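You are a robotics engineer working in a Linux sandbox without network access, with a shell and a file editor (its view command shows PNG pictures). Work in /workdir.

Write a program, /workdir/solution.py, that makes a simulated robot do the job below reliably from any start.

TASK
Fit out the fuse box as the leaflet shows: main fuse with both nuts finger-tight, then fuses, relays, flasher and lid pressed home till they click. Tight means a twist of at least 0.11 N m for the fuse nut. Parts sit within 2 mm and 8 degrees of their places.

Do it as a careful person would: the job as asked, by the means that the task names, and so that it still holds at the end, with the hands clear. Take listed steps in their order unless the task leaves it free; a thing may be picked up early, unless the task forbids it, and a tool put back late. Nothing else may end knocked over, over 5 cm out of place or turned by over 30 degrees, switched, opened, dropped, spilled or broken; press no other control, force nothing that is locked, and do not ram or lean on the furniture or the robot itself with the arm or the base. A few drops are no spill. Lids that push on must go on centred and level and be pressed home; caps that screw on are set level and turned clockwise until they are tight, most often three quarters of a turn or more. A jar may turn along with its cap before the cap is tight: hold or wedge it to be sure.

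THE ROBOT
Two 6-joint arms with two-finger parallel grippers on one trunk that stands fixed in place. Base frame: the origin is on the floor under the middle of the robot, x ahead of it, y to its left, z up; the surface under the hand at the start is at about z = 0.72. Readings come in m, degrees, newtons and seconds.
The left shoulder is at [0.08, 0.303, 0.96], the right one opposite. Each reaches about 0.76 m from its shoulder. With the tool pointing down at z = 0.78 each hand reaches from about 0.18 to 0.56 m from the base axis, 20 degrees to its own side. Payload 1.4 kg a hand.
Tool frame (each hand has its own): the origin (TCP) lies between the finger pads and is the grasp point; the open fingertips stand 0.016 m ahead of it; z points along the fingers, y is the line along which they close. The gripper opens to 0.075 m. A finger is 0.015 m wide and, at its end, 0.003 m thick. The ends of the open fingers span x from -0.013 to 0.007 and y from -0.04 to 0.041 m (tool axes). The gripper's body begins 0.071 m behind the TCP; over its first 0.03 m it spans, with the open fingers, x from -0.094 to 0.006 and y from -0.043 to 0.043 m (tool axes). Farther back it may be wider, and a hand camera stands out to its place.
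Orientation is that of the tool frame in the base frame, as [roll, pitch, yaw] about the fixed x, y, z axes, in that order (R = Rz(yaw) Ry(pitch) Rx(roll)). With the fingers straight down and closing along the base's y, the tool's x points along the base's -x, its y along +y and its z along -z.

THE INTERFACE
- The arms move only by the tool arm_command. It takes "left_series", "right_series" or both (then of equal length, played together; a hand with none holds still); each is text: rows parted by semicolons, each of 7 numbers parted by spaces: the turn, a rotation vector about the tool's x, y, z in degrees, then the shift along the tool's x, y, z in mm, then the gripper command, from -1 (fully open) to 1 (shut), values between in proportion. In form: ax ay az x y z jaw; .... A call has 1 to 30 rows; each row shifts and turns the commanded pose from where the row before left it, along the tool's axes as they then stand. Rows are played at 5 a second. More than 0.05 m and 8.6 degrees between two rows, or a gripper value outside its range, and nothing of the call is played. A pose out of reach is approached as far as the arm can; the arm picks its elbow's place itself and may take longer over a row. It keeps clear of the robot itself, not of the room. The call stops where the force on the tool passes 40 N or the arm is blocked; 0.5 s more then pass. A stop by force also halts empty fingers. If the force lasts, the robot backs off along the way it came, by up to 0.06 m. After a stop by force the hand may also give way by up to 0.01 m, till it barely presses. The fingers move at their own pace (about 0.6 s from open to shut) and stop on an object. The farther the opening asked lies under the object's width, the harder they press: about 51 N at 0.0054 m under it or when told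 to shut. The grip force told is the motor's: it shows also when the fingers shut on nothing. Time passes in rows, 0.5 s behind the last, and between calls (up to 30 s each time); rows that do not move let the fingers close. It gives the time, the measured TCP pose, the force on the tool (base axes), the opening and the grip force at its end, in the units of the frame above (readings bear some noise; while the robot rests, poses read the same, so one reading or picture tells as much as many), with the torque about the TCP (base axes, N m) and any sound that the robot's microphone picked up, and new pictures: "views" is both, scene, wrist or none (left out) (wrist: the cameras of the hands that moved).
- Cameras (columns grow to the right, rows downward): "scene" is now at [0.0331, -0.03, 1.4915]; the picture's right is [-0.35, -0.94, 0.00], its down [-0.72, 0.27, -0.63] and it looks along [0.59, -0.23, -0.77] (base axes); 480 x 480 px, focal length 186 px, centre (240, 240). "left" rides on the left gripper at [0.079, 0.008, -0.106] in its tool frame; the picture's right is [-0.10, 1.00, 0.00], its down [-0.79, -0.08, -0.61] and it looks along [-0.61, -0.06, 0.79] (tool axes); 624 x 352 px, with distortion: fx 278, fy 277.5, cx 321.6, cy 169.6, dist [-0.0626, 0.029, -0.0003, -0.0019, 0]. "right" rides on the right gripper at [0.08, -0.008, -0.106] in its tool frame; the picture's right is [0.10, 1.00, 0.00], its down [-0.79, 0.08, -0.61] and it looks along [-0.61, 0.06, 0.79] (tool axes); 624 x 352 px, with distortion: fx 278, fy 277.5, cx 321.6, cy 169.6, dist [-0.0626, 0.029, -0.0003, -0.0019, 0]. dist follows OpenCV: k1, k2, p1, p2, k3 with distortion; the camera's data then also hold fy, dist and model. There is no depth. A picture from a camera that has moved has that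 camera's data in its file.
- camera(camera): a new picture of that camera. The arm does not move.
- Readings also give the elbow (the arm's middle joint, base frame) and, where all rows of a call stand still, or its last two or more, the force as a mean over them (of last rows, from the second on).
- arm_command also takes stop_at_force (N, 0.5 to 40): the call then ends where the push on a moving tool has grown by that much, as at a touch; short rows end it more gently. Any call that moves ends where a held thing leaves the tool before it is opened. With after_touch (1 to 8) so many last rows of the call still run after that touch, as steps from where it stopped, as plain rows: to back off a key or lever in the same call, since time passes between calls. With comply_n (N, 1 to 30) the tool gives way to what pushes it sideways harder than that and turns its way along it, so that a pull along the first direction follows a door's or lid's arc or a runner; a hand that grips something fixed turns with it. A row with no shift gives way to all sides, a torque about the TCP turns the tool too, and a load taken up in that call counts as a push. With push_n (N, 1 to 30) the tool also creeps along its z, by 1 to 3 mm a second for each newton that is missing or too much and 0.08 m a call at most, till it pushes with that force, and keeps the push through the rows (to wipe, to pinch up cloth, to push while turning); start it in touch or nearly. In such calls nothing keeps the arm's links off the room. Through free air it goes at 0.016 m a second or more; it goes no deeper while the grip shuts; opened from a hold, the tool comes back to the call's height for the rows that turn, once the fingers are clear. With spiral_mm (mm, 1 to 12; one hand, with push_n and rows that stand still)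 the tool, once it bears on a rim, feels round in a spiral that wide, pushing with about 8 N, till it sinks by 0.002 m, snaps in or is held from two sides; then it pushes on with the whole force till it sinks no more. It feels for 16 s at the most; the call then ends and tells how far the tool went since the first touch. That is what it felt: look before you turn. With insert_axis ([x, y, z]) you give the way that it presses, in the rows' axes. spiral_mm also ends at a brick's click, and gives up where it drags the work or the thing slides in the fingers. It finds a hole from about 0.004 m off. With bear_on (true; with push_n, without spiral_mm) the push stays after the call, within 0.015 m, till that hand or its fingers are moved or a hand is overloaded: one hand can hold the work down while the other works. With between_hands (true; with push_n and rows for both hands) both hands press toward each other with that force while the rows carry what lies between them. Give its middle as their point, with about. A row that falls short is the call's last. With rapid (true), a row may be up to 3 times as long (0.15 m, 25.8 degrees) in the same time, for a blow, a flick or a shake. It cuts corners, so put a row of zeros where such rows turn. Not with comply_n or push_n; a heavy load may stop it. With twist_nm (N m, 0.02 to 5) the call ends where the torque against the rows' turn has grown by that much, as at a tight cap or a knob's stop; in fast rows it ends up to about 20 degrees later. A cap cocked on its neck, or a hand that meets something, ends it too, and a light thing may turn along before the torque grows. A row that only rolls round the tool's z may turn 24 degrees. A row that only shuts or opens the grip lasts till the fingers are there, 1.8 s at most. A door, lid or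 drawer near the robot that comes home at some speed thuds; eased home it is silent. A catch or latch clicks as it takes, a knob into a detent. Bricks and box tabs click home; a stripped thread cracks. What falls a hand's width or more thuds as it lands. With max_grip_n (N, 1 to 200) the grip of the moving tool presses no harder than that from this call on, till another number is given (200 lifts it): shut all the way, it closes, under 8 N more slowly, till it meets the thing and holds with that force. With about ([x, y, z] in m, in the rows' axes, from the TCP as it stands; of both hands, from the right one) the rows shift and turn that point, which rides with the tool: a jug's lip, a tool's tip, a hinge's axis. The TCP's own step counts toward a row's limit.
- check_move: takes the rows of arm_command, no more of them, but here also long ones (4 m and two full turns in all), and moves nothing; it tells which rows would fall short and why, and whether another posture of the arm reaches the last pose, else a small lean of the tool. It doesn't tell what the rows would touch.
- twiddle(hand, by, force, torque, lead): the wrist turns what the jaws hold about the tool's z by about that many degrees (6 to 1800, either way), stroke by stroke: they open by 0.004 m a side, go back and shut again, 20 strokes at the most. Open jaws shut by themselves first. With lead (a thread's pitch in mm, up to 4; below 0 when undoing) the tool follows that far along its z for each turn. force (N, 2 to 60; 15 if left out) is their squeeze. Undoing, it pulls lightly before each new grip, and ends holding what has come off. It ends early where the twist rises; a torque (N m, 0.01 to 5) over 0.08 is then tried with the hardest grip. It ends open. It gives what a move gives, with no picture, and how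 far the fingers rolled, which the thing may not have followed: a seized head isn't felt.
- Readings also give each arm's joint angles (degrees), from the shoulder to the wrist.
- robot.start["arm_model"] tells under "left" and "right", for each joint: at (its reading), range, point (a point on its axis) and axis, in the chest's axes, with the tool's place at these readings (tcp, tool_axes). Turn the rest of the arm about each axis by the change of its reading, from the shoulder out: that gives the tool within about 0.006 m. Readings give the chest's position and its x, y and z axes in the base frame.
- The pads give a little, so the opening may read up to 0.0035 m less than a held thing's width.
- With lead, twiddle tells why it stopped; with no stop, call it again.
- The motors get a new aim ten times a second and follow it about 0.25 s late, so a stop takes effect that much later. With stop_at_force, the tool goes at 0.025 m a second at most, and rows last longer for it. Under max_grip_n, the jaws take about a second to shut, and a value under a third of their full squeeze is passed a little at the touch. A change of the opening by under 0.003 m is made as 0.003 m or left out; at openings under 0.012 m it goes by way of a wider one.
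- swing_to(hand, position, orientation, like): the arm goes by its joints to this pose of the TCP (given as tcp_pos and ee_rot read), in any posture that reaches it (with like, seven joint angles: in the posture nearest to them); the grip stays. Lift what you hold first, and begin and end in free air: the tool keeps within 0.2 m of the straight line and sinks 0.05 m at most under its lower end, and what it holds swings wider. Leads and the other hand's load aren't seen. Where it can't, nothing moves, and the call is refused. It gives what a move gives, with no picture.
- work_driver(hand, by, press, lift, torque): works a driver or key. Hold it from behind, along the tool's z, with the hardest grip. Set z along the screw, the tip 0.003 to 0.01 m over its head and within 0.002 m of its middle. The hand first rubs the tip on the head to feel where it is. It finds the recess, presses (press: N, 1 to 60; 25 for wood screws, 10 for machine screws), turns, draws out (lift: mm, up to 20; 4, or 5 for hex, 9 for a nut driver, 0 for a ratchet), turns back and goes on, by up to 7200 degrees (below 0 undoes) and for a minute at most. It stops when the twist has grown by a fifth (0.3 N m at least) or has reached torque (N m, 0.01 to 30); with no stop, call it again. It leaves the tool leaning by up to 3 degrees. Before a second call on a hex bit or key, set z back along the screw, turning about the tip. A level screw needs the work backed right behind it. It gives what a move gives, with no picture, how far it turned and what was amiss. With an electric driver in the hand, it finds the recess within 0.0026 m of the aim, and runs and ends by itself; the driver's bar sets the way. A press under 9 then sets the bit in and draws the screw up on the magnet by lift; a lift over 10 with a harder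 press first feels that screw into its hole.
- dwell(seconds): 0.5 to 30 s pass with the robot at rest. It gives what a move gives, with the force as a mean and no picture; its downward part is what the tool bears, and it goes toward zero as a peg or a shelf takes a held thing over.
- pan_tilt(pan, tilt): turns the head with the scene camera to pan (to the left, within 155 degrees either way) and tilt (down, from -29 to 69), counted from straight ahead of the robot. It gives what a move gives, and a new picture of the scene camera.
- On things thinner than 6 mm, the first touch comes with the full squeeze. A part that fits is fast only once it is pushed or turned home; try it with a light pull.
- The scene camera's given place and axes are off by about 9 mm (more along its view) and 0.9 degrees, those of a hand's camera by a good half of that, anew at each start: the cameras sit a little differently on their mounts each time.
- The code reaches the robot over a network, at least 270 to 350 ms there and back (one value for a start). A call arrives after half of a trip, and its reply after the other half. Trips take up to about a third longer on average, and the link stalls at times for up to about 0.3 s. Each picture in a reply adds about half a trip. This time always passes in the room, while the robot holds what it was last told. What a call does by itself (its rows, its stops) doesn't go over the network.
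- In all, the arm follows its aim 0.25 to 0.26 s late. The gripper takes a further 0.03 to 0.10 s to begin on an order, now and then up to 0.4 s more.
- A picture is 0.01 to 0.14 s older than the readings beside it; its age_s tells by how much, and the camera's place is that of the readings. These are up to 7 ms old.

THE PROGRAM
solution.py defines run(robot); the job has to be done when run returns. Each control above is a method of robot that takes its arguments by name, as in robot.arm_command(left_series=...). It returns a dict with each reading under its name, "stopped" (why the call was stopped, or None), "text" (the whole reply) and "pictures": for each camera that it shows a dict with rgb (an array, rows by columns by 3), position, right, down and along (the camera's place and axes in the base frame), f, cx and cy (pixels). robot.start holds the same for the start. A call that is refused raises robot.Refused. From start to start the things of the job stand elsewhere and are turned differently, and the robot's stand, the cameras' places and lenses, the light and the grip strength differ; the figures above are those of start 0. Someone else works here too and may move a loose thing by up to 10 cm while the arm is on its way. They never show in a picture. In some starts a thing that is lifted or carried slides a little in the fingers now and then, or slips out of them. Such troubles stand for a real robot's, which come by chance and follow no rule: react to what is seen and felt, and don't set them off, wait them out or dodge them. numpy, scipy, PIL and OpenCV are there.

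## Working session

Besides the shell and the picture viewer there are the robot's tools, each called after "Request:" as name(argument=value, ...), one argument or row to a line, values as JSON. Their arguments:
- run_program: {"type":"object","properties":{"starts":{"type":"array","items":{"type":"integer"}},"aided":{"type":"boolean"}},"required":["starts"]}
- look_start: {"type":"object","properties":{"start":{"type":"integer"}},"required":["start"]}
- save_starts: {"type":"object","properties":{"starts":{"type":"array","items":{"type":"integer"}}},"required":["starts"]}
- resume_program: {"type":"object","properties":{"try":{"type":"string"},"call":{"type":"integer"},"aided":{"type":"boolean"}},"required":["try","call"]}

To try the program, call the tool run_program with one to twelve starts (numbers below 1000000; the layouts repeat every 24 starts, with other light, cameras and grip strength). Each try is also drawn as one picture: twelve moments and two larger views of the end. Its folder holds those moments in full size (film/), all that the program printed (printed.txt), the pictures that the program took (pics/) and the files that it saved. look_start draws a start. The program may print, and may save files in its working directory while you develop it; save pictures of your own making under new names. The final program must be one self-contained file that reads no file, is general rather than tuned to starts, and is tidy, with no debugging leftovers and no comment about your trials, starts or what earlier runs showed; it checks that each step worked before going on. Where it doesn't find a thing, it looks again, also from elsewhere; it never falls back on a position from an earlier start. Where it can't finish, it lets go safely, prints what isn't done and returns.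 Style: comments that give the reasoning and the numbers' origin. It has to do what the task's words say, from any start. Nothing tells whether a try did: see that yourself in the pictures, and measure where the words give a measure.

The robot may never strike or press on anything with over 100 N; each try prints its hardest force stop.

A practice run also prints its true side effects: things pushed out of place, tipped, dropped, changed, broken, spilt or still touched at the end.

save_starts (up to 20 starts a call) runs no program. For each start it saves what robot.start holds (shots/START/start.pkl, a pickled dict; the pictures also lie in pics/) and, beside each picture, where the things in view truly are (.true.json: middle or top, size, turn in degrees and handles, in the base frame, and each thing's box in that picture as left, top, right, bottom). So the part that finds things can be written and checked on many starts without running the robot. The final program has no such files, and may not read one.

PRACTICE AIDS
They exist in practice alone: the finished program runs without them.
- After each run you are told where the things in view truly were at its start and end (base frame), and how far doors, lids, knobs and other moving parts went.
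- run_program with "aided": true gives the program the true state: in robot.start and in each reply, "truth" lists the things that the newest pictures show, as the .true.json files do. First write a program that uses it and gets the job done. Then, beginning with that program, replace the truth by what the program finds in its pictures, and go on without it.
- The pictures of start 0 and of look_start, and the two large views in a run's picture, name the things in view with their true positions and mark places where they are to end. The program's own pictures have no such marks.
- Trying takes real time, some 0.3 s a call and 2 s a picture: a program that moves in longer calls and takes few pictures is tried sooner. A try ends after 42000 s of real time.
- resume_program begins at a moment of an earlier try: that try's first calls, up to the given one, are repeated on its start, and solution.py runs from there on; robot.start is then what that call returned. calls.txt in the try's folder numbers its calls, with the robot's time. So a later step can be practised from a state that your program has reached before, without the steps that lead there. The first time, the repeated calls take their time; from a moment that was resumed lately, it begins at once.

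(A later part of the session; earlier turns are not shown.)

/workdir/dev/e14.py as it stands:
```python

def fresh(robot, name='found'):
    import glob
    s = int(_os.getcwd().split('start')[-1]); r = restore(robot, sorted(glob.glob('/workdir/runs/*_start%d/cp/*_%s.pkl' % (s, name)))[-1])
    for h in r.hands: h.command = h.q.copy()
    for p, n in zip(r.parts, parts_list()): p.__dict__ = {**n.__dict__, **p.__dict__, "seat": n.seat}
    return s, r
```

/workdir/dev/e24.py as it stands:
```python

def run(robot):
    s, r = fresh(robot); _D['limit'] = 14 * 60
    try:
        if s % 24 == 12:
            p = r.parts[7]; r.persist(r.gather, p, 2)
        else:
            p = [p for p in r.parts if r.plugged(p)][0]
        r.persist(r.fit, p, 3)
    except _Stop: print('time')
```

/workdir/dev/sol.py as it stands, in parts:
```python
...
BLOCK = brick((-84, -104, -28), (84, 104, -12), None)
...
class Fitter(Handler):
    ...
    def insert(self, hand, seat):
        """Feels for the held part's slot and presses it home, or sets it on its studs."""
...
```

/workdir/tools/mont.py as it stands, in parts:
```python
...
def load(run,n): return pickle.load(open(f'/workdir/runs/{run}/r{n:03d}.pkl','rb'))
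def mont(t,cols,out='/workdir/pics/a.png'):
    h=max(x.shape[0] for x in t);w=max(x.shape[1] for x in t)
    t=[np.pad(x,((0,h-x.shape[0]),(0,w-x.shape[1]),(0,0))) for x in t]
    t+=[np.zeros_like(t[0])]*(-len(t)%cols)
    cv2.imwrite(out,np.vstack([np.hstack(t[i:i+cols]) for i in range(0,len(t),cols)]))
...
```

```bash
cd /workdir && for s in 71 47; do echo == $s; tools/l 056_start$s 0 300 " box| cand |settled|faces| at |pressed|gauge|held|print|locate|checkp" 170; done; for s in 60 36; do echo == $s; tools/l 056_start$s 0 300 " box| cand |settled|faces| at |pressed|gauge|held|print|checkp" 170; done
```

```text
== 71
[0 0 0] restore /workdir/runs/055_start71/cp/0000952.7_found.pkl 0.0
[0 0 0] drift [42.43 22.25 -23.84 0.38 -1.41 56.56]
[0 0 0] drift [-10.36 -35.46 1.33 14.91 -16.4 -31.39]
[0 0 0] PICK 10 A#4 right [0 0 1] [1 0 0] 0 0 0.0123 0.0351
[17 2 31] shut right 0.018 0.0191
[18 2 34] pry [0.51 0.44 1.99 -0.11 0.09 -0 ] [-0.02 -0.12 4.53] [0.04 0.02 -0.03] 0.018
[19 3 37] pry [-0.56 4.26 1.25 7.36 -0.43 -0.32] [2.85 -0.96 7.22] [0.28 0.08 0.11] 0.0181
[20 4 40] pry [-0.32 7.06 1.13 14.84 -0.46 -0.37] [2.67 -1.36 5.85] [0.39 0.1 0.07] 0.0183
[21 5 44] pry [0.2 10.07 1.89 22.4 -0.45 -0.22] [2 -1.54 7.87] [0.37 0.1 0.07] 0.0184
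[22 6 47] pry [0.32 13.48 2.86 30.84 -0.09 -0.44] [0.96 -0.82 10.05] [0.25 0.09 0.05] 0.0186
[23 7 50] pry [0.01 16.89 2.9 38.54 -0.17 -0.38] [-0.03 0.08 9.24] [0.04 0.03 0.11] 0.0184
[24 8 53] pry [0.54 11.41 1.01 26.78 -0.62 0.62] [0.17 -0.41 6.11] [-0.11 -0.1 -0.08] 0.018
[25 9 56] pry [0.64 8.05 0.07 17.71 -0.1 0.35] [-0.31 0.33 6.97] [-0.15 -0.17 -0.09] 0.018
[26 10 59] pry [1.05 4.59 0.6 9.87 0.16 0.47] [-2.38 0.62 10.81] [-0.1 -0.14 -0.14] 0.018
[27 11 63] pry [1.11 1.17 0.72 1.81 0.18 0.75] [-2.39 0.46 12.17] [-0.05 -0.11 -0.21] 0.018
[28 12 66] pry [1.19 -2.66 1.3 -5.96 0.2 0.9 ] [-2.54 0.58 11.89] [0 -0.07 -0.16] 0.018
[32 14 73] TROUBLE the block came up as well 
[49 18 101] FOUND 10 A#4 0.69 [0.47 -0.37 0.75] [-0.2 0.02 0.98]
[49 18 101] PICK 10 A#4 right [0 0 1] [-1 0 0] 0 0 0.0123 0.0351
[64 20 127] shut right 0.0184 0.0191
[65 20 129] LAY 10 A#4 [0.32 -0.02 0.73] [-0 -0 1]
[90 26 174] FOUND 10 A#4 0.62 [0.5 -0.33 0.75] [-0.07 0.1 0.99]
[90 26 174] PICK 10 A#4 right [0 0 1] [-1 0 0] 0 0 0.0123 0.0351
[105 28 201] shut right 0.0184 0.0191
[106 28 204] pry [1.03 -0.72 2.34 0.08 0.19 -0.02] [1.28 1.05 7.09] [0 -0.03 0.2 ] 0.0181
[107 29 207] pry [0.09 4.08 1.78 8.48 0.04 -1.07] [2.75 0.07 7.24] [0.07 -0.02 0.14] 0.0181
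[108 30 210] pry [0.32 7.23 2.58 15.68 0.05 -1.68] [2.55 0.24 4.9 ] [0.06 0 0.26] 0.0181
[109 31 213] pry [5.35 12.7 2.93 22.06 0.67 -0.22] [1.86 -0.52 2.04] [0.18 0.07 0.1 ] 0.018
[110 32 216] pry [6.68 15.8 3.81 31.21 1.65 -1.16] [-2.13 -0.84 7.92] [0.16 0.04 0.19] 0.0181
[111 33 220] pry [6.58 18.46 3.85 38.51 1.94 -1.46] [-2.18 -0.71 8.4 ] [0.18 0.06 0.17] 0.0181
[112 34 223] pry [6.33 12.52 1.3 26.34 1.11 -0.17] [1.53 0.53 7.26] [-0.05 0.03 0.07] 0.0181
[113 35 226] pry [6.42 9.25 0.22 17.12 1.02 0.13] [-1.61 1.17 6.15] [-0.16 -0.13 -0.05] 0.0181
[114 36 229] pry [7.27 6.03 0.56 9.8 1.43 0.63] [-3.57 1.2 10.3 ] [-0.13 -0.13 -0.05] 0.0181
[115 37 232] pry [6.75 1.93 -0.42 1.65 1.6 0.58] [-3.9 0.39 10.82] [-0.05 -0.06 -0.04] 0.0181
[116 38 235] pry [6.34 -2.02 -0.9 -5.96 1.43 0.27] [-3.62 -0.01 11.45] [-0.01 -0.07 -0.03] 0.0181
[120 40 243] LAY 10 A#4 [0.28 -0.06 0.73] [-0 -0 1]
[142 44 288] FOUND 10 A#4 0.93 [0.29 -0.06 0.72] [0 1 -0]
[142 44 288] PICK 10 A#4 right [0 1 -0] [1 0 0] 0 0 0.0051 0.0291
[159 46 320] shut right 0.0178 0.0191
[160 46 322] LAY 10 A#4 [0.26 -0.02 0.72] [0 1 -0]
[169 46 345] PICK 10 A#4 left [0 1 -0] [-1 0 0] 0 0 0.0051 0.0351
[186 48 378] shut left 0.0178 0.0191
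[187 48 380] MEET [0.36 0.11 0.81] [0.1 -0.81 -0.58] [0.08 0.59 -0.8 ] [0 1 0] 0
[203 51 416] shut right 0.0039 0.0051
[242 70 484] RESULT 10 A#4
== 47
[0 0 0] restore /workdir/runs/048_start47/cp/0000579.6_found.pkl 0.0
[0 0 0] drift [55.29 23.07 -25.65 0.89 -0.03 69.09]
[0 0 0] drift [-13.33 -44.06 10.03 9.32 -15.52 -35.28]
[0 0 0] PICK 10 A#4 right [0 0 1] [-1 0 0] 0 0 0.0123 0.0351
[14 2 28] shut right 0.0181 0.0191
[15 2 30] pry [0.58 0.48 1.78 -0.02 0.12 -0.02] [-0.17 -0.25 5.19] [0.02 0.03 0.03] 0.0181
[16 3 34] pry [-0.5 4.12 1.1 7.49 -0.25 -0.63] [3.52 -1.01 7.78] [0.37 0.19 0.05] 0.0181
[17 4 37] pry [0.04 6.82 -0.15 15.2 -0.19 -0.78] [3.5 -1.92 7.6 ] [0.42 0.26 0.08] 0.0181
[18 5 40] pry [1.27 10.02 -1.07 22.78 -0.04 -0.78] [3.39 -1.73 7.18] [0.42 0.24 0.12] 0.0181
[19 6 44] pry [2.03 13.67 0.34 31.66 0.61 -0.99] [0.61 -0.3 10.32] [0.19 0.16 0.12] 0.0181
[20 7 47] pry [1.86 16.75 0.49 39.56 0.52 -1.06] [0.7 -0.23 10.4 ] [0.12 0.16 0.14] 0.0181
[21 8 50] pry [2.05 10.47 -2.47 27.34 0.08 -0.12] [-0.38 -0.74 7.32] [-0.12 -0.09 0.02] 0.0181
[22 9 53] pry [3.08 6.86 -1.78 17.75 0.48 0 ] [-2.32 0.58 10.48] [-0.17 -0.14 -0.02] 0.0179
[23 10 57] pry [2.74 3.87 -2.82 10.5 0.84 -0.45] [-3.13 0.92 11.55] [-0.13 -0.13 0 ] 0.0179
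[24 11 60] pry [2.26 0.21 -4.07 2.01 0.59 0.16] [-2.5 0.05 12.96] [0.01 -0.06 0.03] 0.0179
[25 12 63] pry [1.92 -3.5 -4.3 -5.27 0.62 0.05] [-2.78 0.42 13.46] [-0.08 -0.11 -0.05] 0.0179
[29 14 71] LAY 10 A#4 [0.32 -0.02 0.73] [-0 -0 1]
[50 18 125] FOUND 10 A#4 0.89 [0.32 -0.03 0.72] [0 1 -0]
[50 18 125] PICK 10 A#4 left [0 1 -0] [1 0 0] 0 0 0.0051 0.0351
[62 20 154] shut left 0.0178 0.0191
[63 20 156] LAY 10 A#4 [0.32 -0.02 0.72] [0 1 -0]
[73 20 178] PICK 10 A#4 left [0 1 -0] [-1 0 0] 0 0 0.0051 0.0351
[85 22 202] shut left 0.0178 0.0191
[86 22 204] MEET [0.31 -0.02 0.81] [-0.5 -0.72 -0.48] [-0.03 0.57 -0.82] [0 1 0] 0
[103 25 244] shut right 0.0039 0.0051
[137 39 308] RESULT 10 A#4
== 60
[0 0 0] restore /workdir/runs/055_start60/cp/0000555.1_found.pkl 0.0
[0 0 0] drift [7.61 -55.29 49.28 42.77 -20.18 -62.02]
[0 0 0] drift [-25.28 10.11 -24.91 13.07 -0.84 -10.3 ]
[0 0 0] DRAG pump relay left [-30.31 17.5 0 ] [20.93 91.62 29.4 -3.51 108.51 74.95] [64.95 64.95] [734.44 50.43 733.62]
[5 1 17] locate pump relay 0.73 shown 0.92 True [-1.13 0.01 -0.27] [0.91 -0.11 8.41]
[18 1 40] dragged [2.5 -0.4 0.4]
[34 7 79] FOUND pump relay 0.83 [0.7 0.07 0.73] [-0 -1 -0]
[34 7 79] MOVED [-32.54 14.58 0.05]
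[34 7 79] DRAG pump relay left [6.47 24.15 0 ] [22.85 74.61 57.52 -4.88 78.95 -74.02] [55.41 55.41] [701.9 65.01 733.67]
[39 8 93] locate pump relay 0.78 shown 0.99 True [-0.18 0.92 -0.17] [0.07 -0.17 -0.52]
[45 8 104] dragged [1.8 -0.3 -0.5]
[61 14 138] FOUND pump relay 0.73 [0.71 0.09 0.73] [-0 -1 -0]
[61 14 138] MOVED [9.39 20.86 -0.01]
[61 14 138] PICK pump relay left [0 -1 0] [0 0 -1] 50 0 0.0147 0.0460
[65 15 147] locate pump relay 0.72 shown 0.86 True [-1.46 -0.39 -0.41] [0.53 0.13 0.38]
[75 16 163] locate pump relay 0.61 shown 0.51 True [0.46 0.54 0.12] [0.16 -0.02 -1.49]
[86 16 182] shut left 0.0349 0.0360
[87 16 185] LAY pump relay [0.32 0 0.73] [0 -1 0]
[94 16 203] PICK pump relay left [0 -1 0] [1 0 0] 0 0 0.0210 0.0440
[98 17 212] locate pump relay 0.93 shown 1.00 True [-0.87 -0.5 -0.03] [0.49 -0.87 0.25]
[101 18 217] locate pump relay 0.88 shown 1.00 True [0.1 0.11 0 ] [0.33 -0.6 -0.01]
[104 18 223] shut left 0.0273 0.0280
[105 18 226] MEET [0.36 -0.05 0.88] [-0.27 -0.75 -0.61] [0.67 0.31 -0.68] [0 1 0] 48
[122 21 259] shut right 0.0271 0.0280
[162 41 333] RESULT pump relay
== 36
[0 0 0] restore /workdir/runs/044_start36/cp/0000560.6_found.pkl 0.0
[0 0 0] drift [-4.12 -42.59 32.19 46.87 -19.47 -73.32]
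[0 0 0] drift [28.02 19.62 -21.38 -1.89 -1.71 41.99]
[0 0 0] DRAG pump relay left [-42.43 42.43 0 ] [21.36 91.23 26.36 3.91 109.1 75.68] [61.12 61.12] [734.48 50.74 733.86]
[5 1 14] locate pump relay 0.57 shown 0.94 True [-0.18 -1.41 -0.21] [1.41 -0.46 11.8 ]
[25 1 50] dragged [0.1 0 -1.2]
[41 7 88] FOUND pump relay 0.85 [0.69 0.1 0.73] [-0 -1 -0]
[41 7 88] MOVED [-46.48 44.32 0.04]
[41 7 88] PICK pump relay left [0 -1 0] [0 0 -1] 50 0 0.0210 0.0520
[45 8 98] locate pump relay 0.79 shown 0.84 False [-1.45 0.88 -0.59] [0.23 1.29 0.14]
[47 9 101] locate pump relay 0.71 shown 0.65 True [-1.08 -1.12 -0.32] [0.3 0.01 -2.56]
[63 9 126] shut left 0.0352 0.0360
[64 9 129] LAY pump relay [0.32 0 0.73] [0 -1 0]
[71 9 147] PICK pump relay left [0 -1 0] [1 0 0] 0 0 0.0210 0.0440
[75 10 156] locate pump relay 0.83 shown 1.00 True [-0.43 -0.4 -0.01] [0.42 -0.91 1.13]
[80 11 163] locate pump relay 0.86 shown 1.00 True [0.39 0.26 0.01] [0.62 -0.9 -0.14]
[90 11 180] shut left 0.0275 0.0280
[91 11 182] MEET [0.36 -0.05 0.88] [-0.26 -0.75 -0.61] [0.67 0.31 -0.68] [0 1 0] 48
[110 14 218] shut right 0.0273 0.0280
[148 32 290] RESULT pump relay
```

```bash
cd /workdir && python3 - <<'E'
import sys,glob,pickle,cv2,numpy as np;sys.path.insert(0,'/workdir/tools');from mont import mont
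ims=[]
for run,ns in (('056_start71',range(2,15)),('056_start47',range(2,15))):
  for n in list(ns)+[None]:
    if n is None: ims.append(ims[-1]*0); continue
    d=pickle.load(open('runs/%s/v/%04d.pkl'%(run,n),'rb'));im=np.ascontiguousarray(cv2.imdecode(d['rgb'],-1)[:,:,::-1]);im=cv2.resize(im[125:195,280:350],None,fx=4,fy=4,interpolation=cv2.INTER_CUBIC);im=np.clip(im*1.6,0,255).astype(np.uint8);cv2.putText(im,str(n),(4,16),0,.5,(0,255,255));ims.append(im)
mont(ims,7)
E
grep -o "gripper_force[^,]*" runs/056_start71/trace.txt | head -3; sed -n 18,20p runs/056_start71/trace.txt | cut -c1-300;  sed -n 16,17p runs/056_start47/trace.txt | cut -c1-300
```

```text
18 34.0 28/1 send r tip [ 469.62 -376.08  738.07] q [ -7.58  49.29  86.39  38.91  92.11 -22.12] F [-0.02 -0.12  4.53] M [ 0.04  0.02 -0.03] op 0.018 53.8 
19 37.2 34/1 send r tip [ 470.36 -374.08  738.93] q [ -4.4   47.19  90.96  33.68  99.32 -19.5 ] F [ 2.85 -0.96  7.22] M [0.28 0.08 0.11] op 0.0181 54.3 
20 40.5 39/1 send r tip [ 469.94 -373.39  739.41] q [ -1.31  46.32  94.2   29.71 106.84 -16.91] F [ 2.67 -1.36  5.85] M [0.39 0.1  0.07] op 0.0183 54.3 
16 33.7 31/1 send r tip [ 475.13 -372.85  735.92] q [ -5.8   48.59  88.88  34.88  95.59 -20.6 ] F [ 3.52 -1.01  7.78] M [0.37 0.19 0.05] op 0.0181 54.0 
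17 37.0 38/1 send r tip [ 474.36 -372.46  737.56] q [ -2.67  47.1   92.7   30.59 103.31 -18.  ] F [ 3.5  -1.92  7.6 ] M [0.42 0.26 0.08] op 0.0181 54.0 
```

View /workdir/pics/a.png

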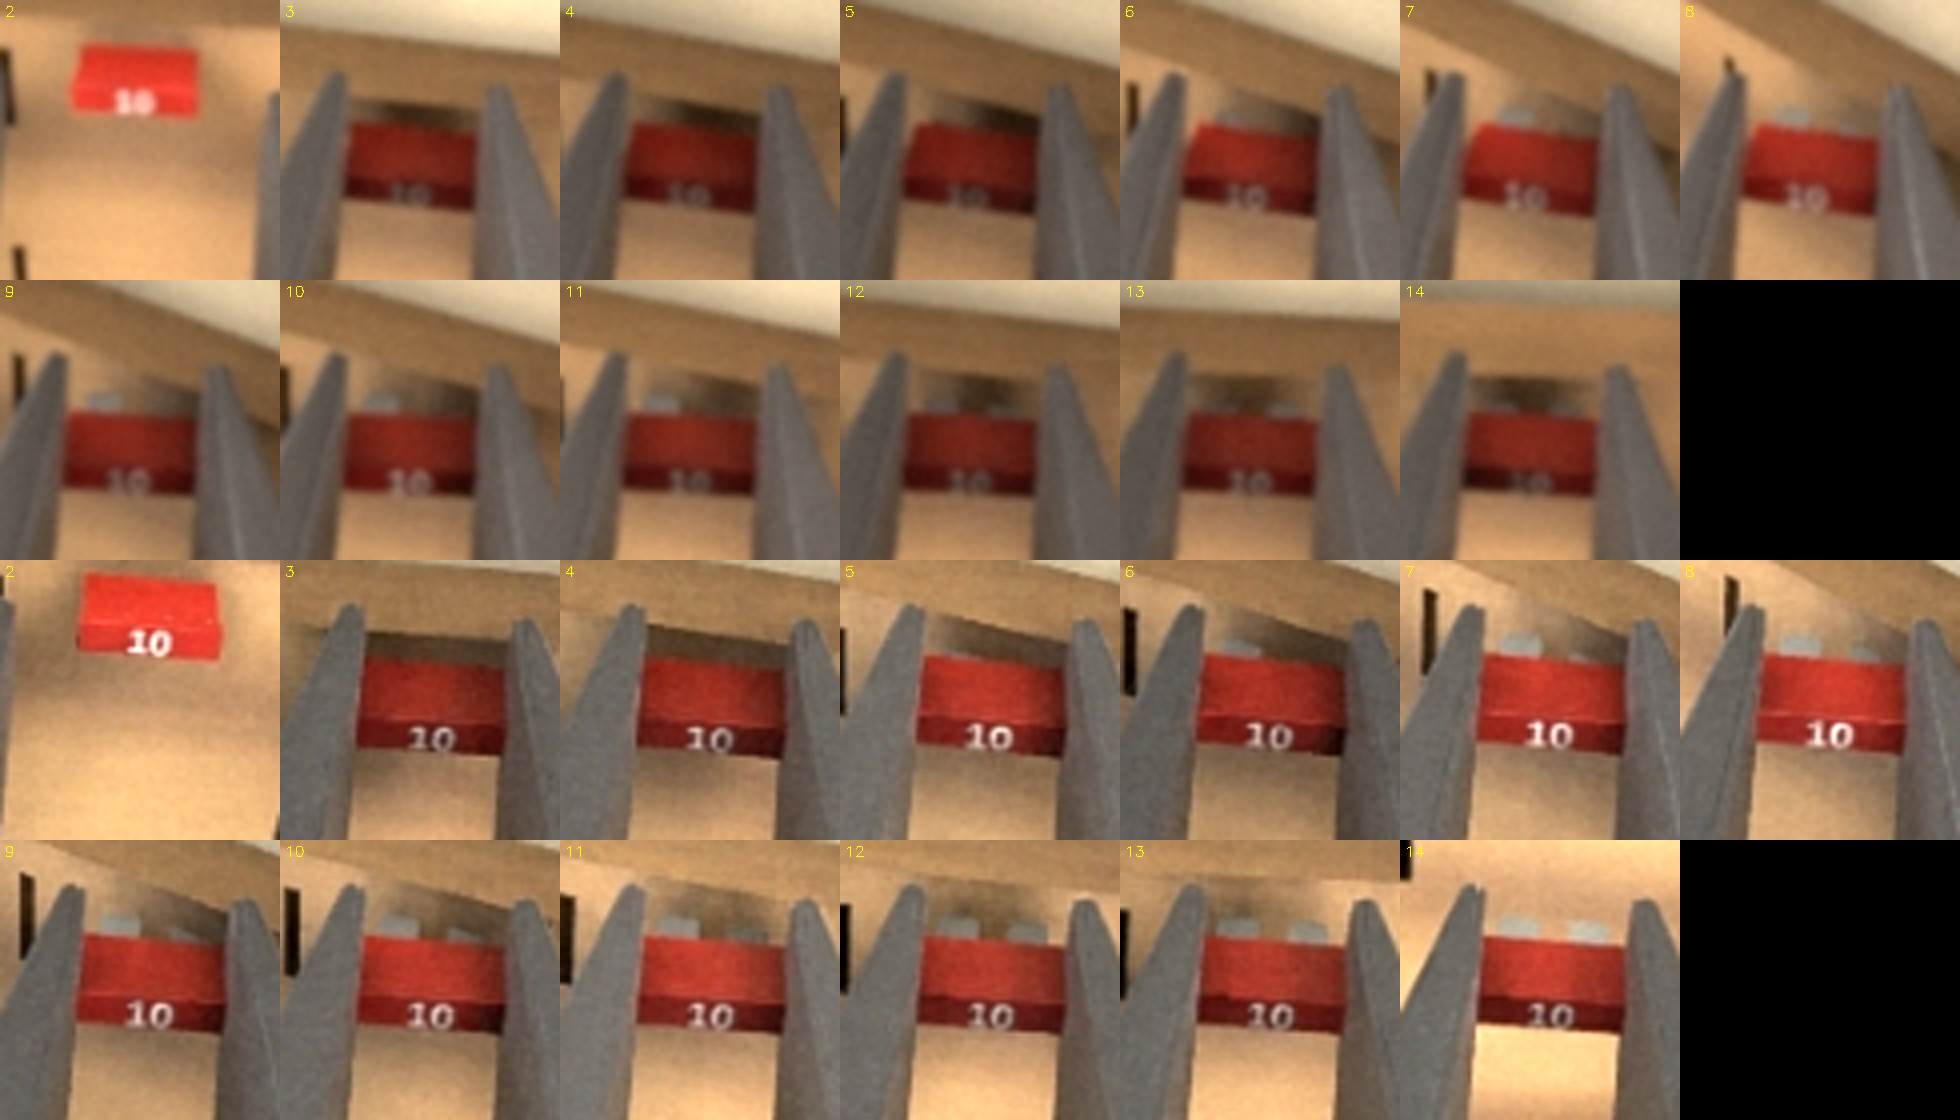

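```bash
cd /workdir && tools/ed dev/e14.py dev/e24.py <<'E'
sub('s8','''        for angle in 0, 8, 16, 24, 32, 40, 28, 18, 10, 2, -6:        # the far pin comes out, and on the way back it is the lever's pivot
''','''        for angle in range(0, 57, 8):        # its pins are 6.5 mm long, and the nearer begins 5.3 mm from the pivot
''')
sub('s7','< BLOCK.corners.max(0)\n','< BLOCK.corners.max(0) + 0.015\n')
E
ls runs/*_start23/cp/*found*
```

```text
runs/033_start23/cp/0000466.2_found.pkl
runs/036_start23/cp/0000500.2_found.pkl
```

Request:
run_program(
  starts=[71,47],
)

```text
start 71: the program ran to its end; ended at 332 s after 176 calls; force stops 0; side effects: none; picture: runs/057_start71/film.png
truly, at the start (base frame, m): main fuse middle [0.301, 0.059, 0.726], turned -132.0 degrees; ten amp fuse middle [0.478, -0.374, 0.739], turned 13.0 degrees; fifteen amp fuse middle [0.396, -0.464, 0.722], turned 49.0 degrees; twenty amp fuse middle [0.677, -0.311, 0.722], turned 1.0 degrees; ten amp fuse middle [0.669, -0.123, 0.722], turned -98.0 degrees; thirty amp fuse middle [0.368, -0.101, 0.722], turned -70.0 degrees; fifteen amp fuse middle [0.276, -0.352, 0.722], turned -159.0 degrees; five amp fuse middle [0.46, -0.199, 0.722], turned 135.0 degrees; twenty amp fuse middle [0.534, -0.159, 0.729], turned -144.0 degrees; horn relay middle [0.29, -0.131, 0.734], turned -68.0 degrees; fan relay middle [0.585, -0.166, 0.734], turned -179.0 degrees; pump relay middle [0.595, -0.054, 0.734], turned 87.0 degrees; flasher unit middle [0.356, -0.293, 0.734], turned -135.0 degrees; cartridge fuse middle [0.421, -0.359, 0.726], turned 124.0 degrees; cartridge fuse middle [0.716, -0.182, 0.726], turned -158.0 degrees; fuse nut middle [0.554, 0.089, 0.725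], turned -52.0 degrees
truly, at the end (base frame, m): main fuse middle [0.301, 0.059, 0.726], turned -132.0 degrees; ten amp fuse middle [0.429, -0.059, 0.751], turned 103.0 degrees; twenty amp fuse middle [0.677, -0.311, 0.722], turned 1.0 degrees; ten amp fuse middle [0.669, -0.123, 0.722], turned -98.0 degrees; thirty amp fuse middle [0.368, -0.101, 0.722], turned -70.0 degrees; five amp fuse middle [0.46, -0.199, 0.722], turned 135.0 degrees; twenty amp fuse middle [0.534, -0.159, 0.729], turned -144.0 degrees; horn relay middle [0.29, -0.131, 0.734], turned -68.0 degrees; fan relay middle [0.585, -0.166, 0.734], turned -179.0 degrees; pump relay middle [0.595, -0.054, 0.734], turned 87.0 degrees; flasher unit middle [0.356, -0.293, 0.734], turned -135.0 degrees; cartridge fuse middle [0.716, -0.182, 0.726], turned -158.0 degrees; fuse nut middle [0.554, 0.089, 0.725], turned -52.0 degrees; fuse box lid middle [0.522, 0.247, 0.749], turned 97.0 degrees; fuse block middle [0.539, -0.304, 0.728], turned -78.0 degrees; long lead boot middle [0.312, 0.527, 0.728], turned 13.0 degrees

start 47: the program ran to its end; ended at 318 s after 154 calls; force stops 0; side effects: none; picture: runs/057_start47/film.png
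truly, at the start (base frame, m): main fuse middle [0.301, 0.059, 0.726], turned -132.0 degrees; ten amp fuse middle [0.478, -0.374, 0.739], turned 13.0 degrees; fifteen amp fuse middle [0.396, -0.464, 0.722], turned 49.0 degrees; ten amp fuse middle [0.669, -0.123, 0.722], turned -98.0 degrees; thirty amp fuse middle [0.368, -0.101, 0.722], turned -70.0 degrees; fifteen amp fuse middle [0.276, -0.352, 0.722], turned -159.0 degrees; five amp fuse middle [0.46, -0.199, 0.722], turned 135.0 degrees; twenty amp fuse middle [0.534, -0.159, 0.729], turned -144.0 degrees; horn relay middle [0.29, -0.131, 0.734], turned -68.0 degrees; fan relay middle [0.585, -0.166, 0.734], turned -179.0 degrees; pump relay middle [0.595, -0.054, 0.734], turned 87.0 degrees; flasher unit middle [0.356, -0.293, 0.734], turned -135.0 degrees; cartridge fuse middle [0.421, -0.359, 0.726], turned 124.0 degrees; cartridge fuse middle [0.716, -0.182, 0.726], turned -158.0 degrees; fuse nut middle [0.554, 0.089, 0.725], turned -52.0 degrees; fuse nut middle [0.298, 0.256, 0.725], turned -174.0 degrees
truly, at the end (base frame, m): main fuse middle [0.301, 0.059, 0.726], turned -132.0 degrees; ten amp fuse middle [0.429, -0.059, 0.751], turned 103.0 degrees; twenty amp fuse middle [0.677, -0.311, 0.722], turned 1.0 degrees; ten amp fuse middle [0.669, -0.123, 0.722], turned -98.0 degrees; thirty amp fuse middle [0.368, -0.101, 0.722], turned -70.0 degrees; five amp fuse middle [0.46, -0.199, 0.722], turned 135.0 degrees; twenty amp fuse middle [0.534, -0.159, 0.729], turned -144.0 degrees; horn relay middle [0.29, -0.131, 0.734], turned -68.0 degrees; fan relay middle [0.585, -0.166, 0.734], turned -179.0 degrees; flasher unit middle [0.356, -0.293, 0.734], turned -135.0 degrees; cartridge fuse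 middle [0.716, -0.182, 0.726], turned -158.0 degrees; fuse nut middle [0.554, 0.089, 0.725], turned -52.0 degrees; fuse box lid middle [0.522, 0.247, 0.749], turned 97.0 degrees; fuse block middle [0.541, -0.305, 0.728], turned -77.0 degrees; long lead boot middle [0.312, 0.527, 0.728], turned 13.0 degrees; short lead boot middle [0.254, 0.568, 0.728], turned -167.0 degrees
```

```bash
cd /workdir && for s in 71 47; do echo == $s; tools/l 057_start$s 0 300 " box| cand |settled|faces| at |pressed|gauge|held|print|locate|checkp|drift" 170; done
```

```text
== 71
[0 0 0] restore /workdir/runs/055_start71/cp/0000952.7_found.pkl 0.0
[0 0 0] PICK 10 A#4 right [0 0 1] [1 0 0] 0 0 0.0123 0.0351
[14 2 27] shut right 0.0177 0.0191
[15 2 29] pry [0.46 0.73 2.12 -0.11 0.06 -0.07] [0.92 -0.58 6.44] [-0.01 -0.04 0.01] 0.0177
[16 3 32] pry [-0.38 4.25 1.68 7.49 -0.36 -0.11] [2.54 -0.68 7.55] [0.27 0.07 0.11] 0.0178
[17 4 36] pry [-0.4 6.7 1.44 14.93 -0.3 0.03] [2.77 -1.16 7.01] [0.37 0.06 0.05] 0.0178
[18 5 39] pry [-0.27 9.55 0.97 22.52 -0.64 0.48] [2.28 -1.66 5.08] [0.27 0.07 0.06] 0.0181
[19 6 42] pry [1.15 13.64 2.43 31.11 -0.01 0.49] [-0.03 -0.27 10.78] [0.26 0 -0.01] 0.0183
[20 7 45] pry [0.96 16.73 2.53 39.39 -0.12 0.33] [-0.85 0.04 10.04] [0.09 -0.03 0.06] 0.0183
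[21 8 48] pry [1.22 19.33 2.94 46.89 -0.15 0.23] [-1.25 -0.58 9.72] [0.07 -0.08 0.03] 0.0183
[22 9 51] pry [1.18 22.35 3.77 54.61 0.23 0.04] [-0.74 -0.29 9.28] [0.01 -0.06 0.04] 0.0181
[26 11 58] TROUBLE the block came up as well 
[43 15 87] FOUND 10 A#4 0.73 [0.47 -0.37 0.75] [-0.24 0.12 0.96]
[43 15 87] PICK 10 A#4 right [0 0 1] [-1 0 0] 0 0 0.0123 0.0351
[53 17 107] shut right 0.0187 0.0191
[54 17 110] pry [0.68 -0.5 0.94 0.07 0.12 -0.07] [-0.89 1.17 8.72] [0.05 -0.07 0.08] 0.0181
[55 18 113] pry [-0.69 4.05 0.38 7.67 -0.16 -0.46] [1.73 0.51 7.84] [0.1 0.02 0.04] 0.0177
[56 19 116] pry [-0.53 7.62 0.87 15.64 -0.06 -0.46] [1.24 1.08 6.39] [0.13 0.02 0.07] 0.0174
[57 20 119] pry [-0.65 10.56 2.01 23.31 -0.25 -0.15] [1.89 0.87 6.69] [0.1 0.02 0.08] 0.0174
[58 21 122] pry [-0.26 13.77 2.36 30.75 -0.22 -0.32] [1.69 0.89 6.21] [0.09 0.04 0.06] 0.0174
[59 22 126] pry [0.21 16.65 2.97 38.65 -0.42 0.11] [2.38 0.68 5.57] [0.03 0.05 0.07] 0.0174
[60 23 129] pry [1.17 19.44 4.87 45.95 -0.59 0.14] [0.81 0.02 5.04] [0.04 -0.01 0.05] 0.0174
[61 24 132] pry [1.85 21.67 7.16 54.48 0 -0.15] [0.3 1.42 8.97] [0.06 -0.01 0.04] 0.0173
[65 26 139] LAY 10 A#4 [0.32 -0.02 0.73] [-0 -0 1]
[87 30 195] FOUND 10 A#4 0.88 [0.32 -0.02 0.72] [-0 1 -0]
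[87 30 195] PICK 10 A#4 left [0 1 -0] [-1 0 0] 0 0 0.0051 0.0351
[105 32 231] shut left 0.0178 0.0191
[106 32 234] MEET [0.36 0.11 0.81] [0.1 -0.81 -0.58] [0.08 0.59 -0.8 ] [0 1 0] 0
[123 35 265] shut right 0.0039 0.0051
[159 51 331] RESULT 10 A#4
== 47
[0 0 0] restore /workdir/runs/048_start47/cp/0000579.6_found.pkl 0.0
[0 0 0] PICK 10 A#4 right [0 0 1] [-1 0 0] 0 0 0.0123 0.0351
[21 2 39] shut right 0.0181 0.0191
[22 2 42] pry [0.53 -0.14 1.66 -0.02 0.11 0.01] [-0.07 -0.57 5.18] [-0.02 -0.02 -0.02] 0.0181
[23 3 45] pry [-0.77 3.44 0.26 7.66 -0.03 -0.53] [3.59 -1.48 7.23] [0.39 0.22 0.03] 0.0181
[24 4 48] pry [-0.49 6.31 -0.97 15.13 0.13 -0.73] [3.25 -1.69 7.13] [0.44 0.28 0.13] 0.0181
[25 5 51] pry [0.41 9.37 -1.59 22.52 0.11 -0.58] [2.57 -2.08 6.36] [0.34 0.24 0.17] 0.0181
[26 6 55] pry [1.37 13.73 -0.3 31.54 1.05 -0.89] [0.22 0.14 10.96] [0.15 0.16 0.07] 0.0181
[27 7 58] pry [1.35 16.54 0.07 39.45 0.93 -1.1 ] [0.2 0.75 10.97] [0.06 0.15 0.07] 0.0181
[28 8 61] pry [1.29 19.75 0.67 47.71 0.81 -1.31] [-0.15 0.82 10.89] [0.05 0.1 0.13] 0.0181
[29 9 64] pry [1.51 21.65 1.34 56.26 0.46 -0.72] [-2.62 0.45 11.62] [-0.04 0.05 0.04] 0.0181
[33 11 72] LAY 10 A#4 [0.32 -0.02 0.73] [-0 -0 1]
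[55 15 130] FOUND 10 A#4 0.90 [0.32 -0.03 0.72] [0 1 -0]
[55 15 130] PICK 10 A#4 left [0 1 -0] [1 0 0] 0 0 0.0051 0.0351
[69 17 161] shut left 0.0181 0.0191
[70 17 164] LAY 10 A#4 [0.32 -0.02 0.72] [0 1 -0]
[77 17 180] PICK 10 A#4 left [0 1 -0] [-1 0 0] 0 0 0.0051 0.0351
[89 19 204] shut left 0.0178 0.0191
[90 19 207] MEET [0.31 -0.02 0.81] [-0.5 -0.72 -0.48] [-0.03 0.57 -0.82] [0 1 0] 0
[108 22 248] shut right 0.0039 0.0051
[145 39 317] RESULT 10 A#4
```

```bash
cd /workdir && for s in 90 58; do grep -h TROUBLE runs/055_start$s/log.txt | cut -c1-230; echo; done; tools/l 055_start60 2545 2600 " cand |faces|print|checkp" 170;  tools/l 055_start58 1630 1672 " cand |faces|print|checkp" 170
```

```text
[1482 460 3383] TROUBLE the left hand missed the 30 A cartridge 
[1882 558 4162] TROUBLE the left arm was stopped: stopped in row 8 (left hand): the held thing left the tool; the commanded pose is now the measured one 

[279 87 668] TROUBLE no grip can lift the 15 A fuse of slot 2 
[317 97 795] TROUBLE no grip can lift the 15 A fuse of slot 2 
[357 103 936] TROUBLE no grip can lift the 30 A fuse of slot 5 
[374 107 985] TROUBLE no grip can lift the 30 A fuse of slot 5 
[1670 467 3797] TROUBLE the 10 A fuse of slot 1 did not click 
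[1763 490 3972] TROUBLE no grip can lift the 15 A fuse of slot 2 
[1780 494 4036] TROUBLE no grip can lift the 15 A fuse of slot 2 
[1796 498 4091] TROUBLE no grip can lift the 15 A fuse of slot 2 
[1812 502 4147] TROUBLE no grip can lift the 15 A fuse of slot 2 
[1828 506 4203] TROUBLE no grip can lift the 15 A fuse of slot 2 
[2020 557 4626] TROUBLE no grip can lift the 30 A fuse of slot 5 
[2395 671 5383] TROUBLE no grip can lift the 15 A fuse of slot 2 

[2545 823 5384] box
[2545 823 5384] at [4.68 -0.09 5.95] [-0.54 -1.71 -0.62] [0.21 0.79 5.2 ] 
[2547 823 5390] pressed 32.0 [-0.7 0.1 1.9]
[2549 824 5392] box
[2549 824 5392] at [5.98 -0.27 6.07] [-0.06 -2.38 -0.91] [-0.4 -0.29 2.11] 
[2549 824 5392] gauge 4.9 [8.46 -0.27 8.7 ]
[2552 825 5396] box
[2553 826 5398] box
[2554 827 5400] box
[2555 828 5402] box
[2556 829 5404] box
[2557 830 5405] box
[2557 830 5405] settled 5 [-0.44 -0.16 -0.1 ] elbow 53
[2559 831 5409] box
[2559 831 5409] at [1.22 0.89 13.33] [-0.14 -0.32 0.04] [0.18 0.17 3.07] 
[2560 831 5412] pressed 5.0 [-1.62 0 11.26]
[2562 832 5414] box
[2562 832 5414] at [3.11 0.98 13.17] [0.05 -0.78 -0.04] [0.65 0.53 4.21] 
[2563 832 5417] pressed 12.0 [-1.33 -0.21 15.48]
[2565 833 5420] box
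[2565 833 5420] at [5.76 0.83 12.99] [0.15 -1.47 -0.29] [-1.08 -0.39 4.81] 
[2565 833 5420] gauge -2.0 [7.74 -0.18 11.98]
[2568 834 5424] box
[2569 835 5426] box
[2570 836 5427] box
[2571 837 5429] box
[2572 838 5430] box
[2573 839 5432] box
[2574 840 5433] box
[2575 841 5434] box
[2576 842 5436] box
[2577 843 5437] box
[2577 843 5437] settled 9 [0.08 -0.03 0.73] elbow 53
[2579 844 5441] box
[2579 844 5441] at [-0.94 0.02 10.47] [-0.5 0.15 -0.01] [-0.05 -0.45 2 ] 
[2580 844 5444] pressed 5.0 [-1.38 -0.42 8.6 ]
[2582 845 5446] box
[2582 845 5446] at [-0.45 -0.21 10.51] [-0.45 0.01 -0.07] [0.17 -0.18 4.46] 
[2583 845 5449] pressed 12.0 [-0.57 -0.81 14.9 ]
[2585 846 5452] box
[2585 846 5452] at [6.96 0.55 7.4 ] [-0.08 -1.54 -0.59] [0.5 -0.29 3.92] 
[2586 846 5455] pressed 20.0 [-2.06 -1.67 22.57]
[2588 847 5458] box
[2588 847 5458] at [15.3 -0.8 2.57] [0.13 -2.86 -1.33] [-0.06 0.39 5.25] 
[2589 847 5461] pressed 27.0 [2.22 -1.64 22.71]
[2591 848 5464] box
[2591 848 5464] at [28.57 -1.97 -17.69] [1.03 -5.03 -2.34] [3.49 1.13 4.05] 
[2593 848 5469] pressed 32.0 [0.8 -1.4 2 ]
[2595 849 5472] box
[2595 849 5472] at [42.69 -6.25 -28.07] [2.36 -6.87 -3.04] [-0.54 0.01 0.01] 
[2595 849 5472] TROUBLE the flasher did not click 
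[2599 849 5478] LAY flasher [0.32 -0.08 0.74] [0 -0 1]
[1632 445 3732] held left 4.57 [-1.02 -0.69 -0.34]
[1635 446 3737] box [7 8 9 10 11 12 13 14] [-0.2 -0.89 0.33 0.01 -0.19 -0.11]
[1636 447 3739] box [7 8 9 10 11 12 13 14] [0.78 0.76 -0.08 0.1 -0.12 0.07]
[1637 448 3741] box [5 7 8 9 10 11 12 13 14] [-0.46 -0.49 -0.14 0.04 -0.03 -0.09]
[1638 449 3742] box [7 8 9 10 11 12 13 14] [-1.12 -0.63 0.16 0.05 -0.12 -0.15]
[1639 450 3744] box [7 8 9 10 11 12 13 14] [-0.86 -1.25 -0.02 0.01 -0.14 -0.19]
[1640 451 3746] box [7 8 9 10 11 12 13 14] [-0.19 -1.14 0.37 -0.05 -0.15 -0.15]
[1641 452 3748] box [7 8 9 10 11 12 13 14] [-0.1 -1.09 0.42 -0.03 -0.14 -0.13]
[1641 452 3748] settled 6 [-0.24 -0.46 0.84] elbow 55
[1643 453 3752] box [7 8 9 10 11 12 13 14] [-0.45 -0.99 0.13 -0.03 -0.16 -0.17]
[1643 453 3752] at [3.28 -4.58 9.66] [-0.08 0.21 0.24] [0.05 0.2 0.09] 
[1643 453 3752] gauge -3.2 [-4.72 -0.74 18 ]
[1646 454 3756] box [7 8 9 10 11 12 13 14] [0.38 -0.37 0.36 -0.02 -0.18 0.02]
[1647 455 3758] box [7 8 9 10 11 12 13 14] [-0.05 -0.18 0.28 -0.01 -0.14 -0.03]
[1648 456 3759] box [5 7 8 9 10 11 12 13 14] [-0.48 -1.7 0.02 -0.02 -0.01 -0.14]
[1649 457 3760] box [7 8 9 10 11 12 13 14] [-0.08 -1.48 0.21 -0.03 -0.19 -0.15]
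[1650 458 3762] box [7 8 9 10 11 12 13 14] [0.09 -1.06 0.33 -0.04 -0.19 -0.12]
[1651 459 3764] box [7 8 9 10 11 12 13 14] [0.34 -0.7 0.31 -0.05 -0.19 -0.05]
[1652 460 3765] box [7 8 9 10 11 12 13 14] [0.5 -0.38 0.32 -0.04 -0.18 -0.03]
[1653 461 3766] box [7 8 9 10 11 12 13 14] [0.55 -0.36 0.34 -0.04 -0.18 -0.04]
[1653 461 3766] settled 7 [0.28 0.55 -0.28] elbow 58
[1655 462 3770] box [7 8 9 10 11 12 13 14] [0.74 -0.11 0.69 -0.03 -0.18 0.01]
[1655 462 3770] at [-1.27 -0.13 3.99] [0 0.51 -0.25] [1.71 -1.1 1.45] 
[1656 462 3773] pressed 5.0 [3.07 -0.94 11.96]
[1658 463 3775] box [7 8 9 10 11 12 13 14] [0.41 -0.01 -0.12 0.04 -0.21 0.04]
[1658 463 3775] at [-1.25 -0.17 3.94] [-0.01 0.57 -0.24] [0.07 0 4.75] 
[1659 463 3778] pressed 12.0 [2.18 -1.03 17.2 ]
[1661 464 3780] box [7 8 9 10 11 12 13 14] [0.09 -1.01 0.01 0.03 -0.23 -0.08]
[1661 464 3780] at [-1.26 -0.17 3.92] [-0.01 0.56 -0.22] [0.97 -0.8 3.98] 
[1662 464 3783] pressed 20.0 [-0.41 1.42 23.61]
[1664 465 3786] box [7 8 9 10 11 12 13 14] [-0.31 -1.33 -0.62 0.08 -0.26 -0.16]
[1664 465 3786] at [-1.01 -0.2 3.74] [-0.01 0.57 -0.23] [-0.68 0.94 3.9 ] 
[1665 465 3789] pressed 27.0 [2.51 0.15 27.83]
[1667 466 3791] box [7 8 9 10 11 12 13 14] [-0.52 -1.51 -0.46 0.07 -0.23 -0.16]
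[1667 466 3791] at [4.04 -0.39 -1.15] [-0.14 -0.42 -0.3 ] [-0.59 0.39 5.65] 
[1668 466 3794] pressed 32.0 [1.53 -0.23 28.08]
[1670 467 3797] box [7 8 9 10 11 12 13 14] [-0.9 -1.45 -0.62 0.07 -0.23 -0.17]
[1670 467 3797] at [4.93 -0.41 -2.22] [-0.15 -0.69 -0.3 ] [-2.92 2.18 2.54] 
[1670 467 3797] TROUBLE the 10 A#1 did not click 
```

```bash
cd /workdir && tools/l 055_start60 2440 2549 " cand |faces|checkp| box" 170 | tail -42;  tools/l 055_start58 1590 1632 " cand |faces|print|checkp|settled" 170; tools/vv 055_start60 3 806 808 812 831 844 846 055_start58:443 055_start58:445 055_start58:462
```

```text
[2443 791 5194] settled 3 [1.58 -0.11 0.02] elbow 120
[2444 792 5196] locate flasher 0.60 shown 1.00 True [-0.38 -0.25 -0.03] [0.01 -0.31 -0.31]
[2451 792 5206] settled 6 [0.68 -0.23 -0.08] elbow 121
[2452 792 5209] shut right 0.0255 0.0278
[2453 792 5211] LAY flasher [0.32 -0.08 0.73] [-0.21 0.98 0 ]
[2457 792 5220] settled 1 [-0.59 0.59 -0.19] elbow 103
[2460 792 5226] PICK flasher left [-0.21 0.98 0 ] [-0.98 -0.21 0 ] 0 0 0.0210 0.0438
[2465 793 5239] locate flasher 0.70 shown 1.00 True [0.72 -0.46 0.04] [-0.04 0.01 0.74]
[2465 793 5239] print flasher 0.0 0.55204326
[2472 793 5250] settled 6 [0.58 -1.11 -0.05] elbow 61
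[2473 794 5251] locate flasher 0.66 shown 1.00 True [-0.42 0.18 -0.02] [-0.02 -0.02 0.43]
[2479 794 5261] settled 5 [-0.32 -0.27 -0.1 ] elbow 63
[2480 794 5263] shut left 0.0264 0.0278
[2481 794 5266] MEET [0.39 0 0.81] [-0.25 -0.69 -0.68] [0.81 0.09 -0.58] [0 1 0] 40
[2486 796 5276] held left 2.88 [0.37 0.34 0.2 ]
[2486 796 5276] print flasher 0.0 0.5171123
[2491 796 5287] settled 1 [0.19 0.19 1.33] elbow 136
[2492 797 5288] held right 3.52 [-0.42 -1.01 -0.17]
[2492 797 5288] print flasher -4.5 0.4653464
[2497 797 5296] settled 4 [-0.3 0.16 -0.4 ] elbow 132
[2498 797 5298] shut right 0.0255 0.0280
[2507 799 5320] held right 2.86 [-0.68 -0.01 -0.13]
[2512 802 5328] settled 2 [-0.38 -0.82 -0.38] elbow 56
[2514 803 5331] at [-0.25 -1.84 10.41] [-0.24 0.36 -0.02] [-1.52 -1.14 0.38] 
[2514 803 5331] gauge 0.6 [6.82 -0.03 16.87]
[2531 818 5358] settled 14 [0.06 -0.15 0.15] elbow 55
[2533 819 5362] at [0.26 0.42 9.9 ] [-0.48 0.07 -0.12] [-3.25 -1.45 0.11] 
[2534 819 5364] pressed 5.0 [-1.64 -0.75 7.51]
[2536 820 5367] at [0.59 0.3 8.84] [-0.57 -0.2 -0.21] [-0.6 0.18 4.24] 
[2537 820 5370] pressed 12.0 [-2.13 0.1 17.22]
[2539 821 5372] at [2.01 -1.19 8.56] [-0.48 -0.59 -0.34] [1.81 1.37 3.84] 
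[2540 821 5375] pressed 20.0 [-3.75 -0.65 24.24]
[2542 822 5378] at [4.73 -0.66 6.35] [-0.5 -1.46 -0.65] [1.12 0.67 4.78] 
[2543 822 5381] pressed 27.0 [-3.03 -0.62 29.35]
[2545 823 5384] at [4.68 -0.09 5.95] [-0.54 -1.71 -0.62] [0.21 0.79 5.2 ] 
[2547 823 5390] pressed 32.0 [-0.7 0.1 1.9]
[2549 824 5392] at [5.98 -0.27 6.07] [-0.06 -2.38 -0.91] [-0.4 -0.29 2.11] 
[2549 824 5392] gauge 4.9 [8.46 -0.27 8.7 ]
[1590 438 3643] RESULT flasher
[1590 438 3643] PICK 10 A#1 right [0 1 -0] [-1 0 0] 0 0 0.0051 0.0351
[1594 439 3654] locate 10 A#1 0.92 shown 1.00 True [0.19 0.2 0.02] [0 -0.07 0.04]
[1598 440 3660] locate 10 A#1 0.91 shown 1.00 True [0.13 0.65 0.03] [-0.04 0.01 0.34]
[1602 440 3668] shut right 0.0177 0.0191
[1603 440 3671] MEET [0.32 -0.12 0.8 ] [-0.17 0.82 -0.55] [-0.24 -0.58 -0.78] [0 -1 0] 0
[1609 442 3687] held right 7.55 [0.67 0.01 0.14]
[1617 443 3702] held left 4.67 [-0.73 -1.32 -0.46]
[1623 443 3711] shut left 0.0038 0.0051
[1632 445 3732] held left 4.57 [-1.02 -0.69 -0.34]
```

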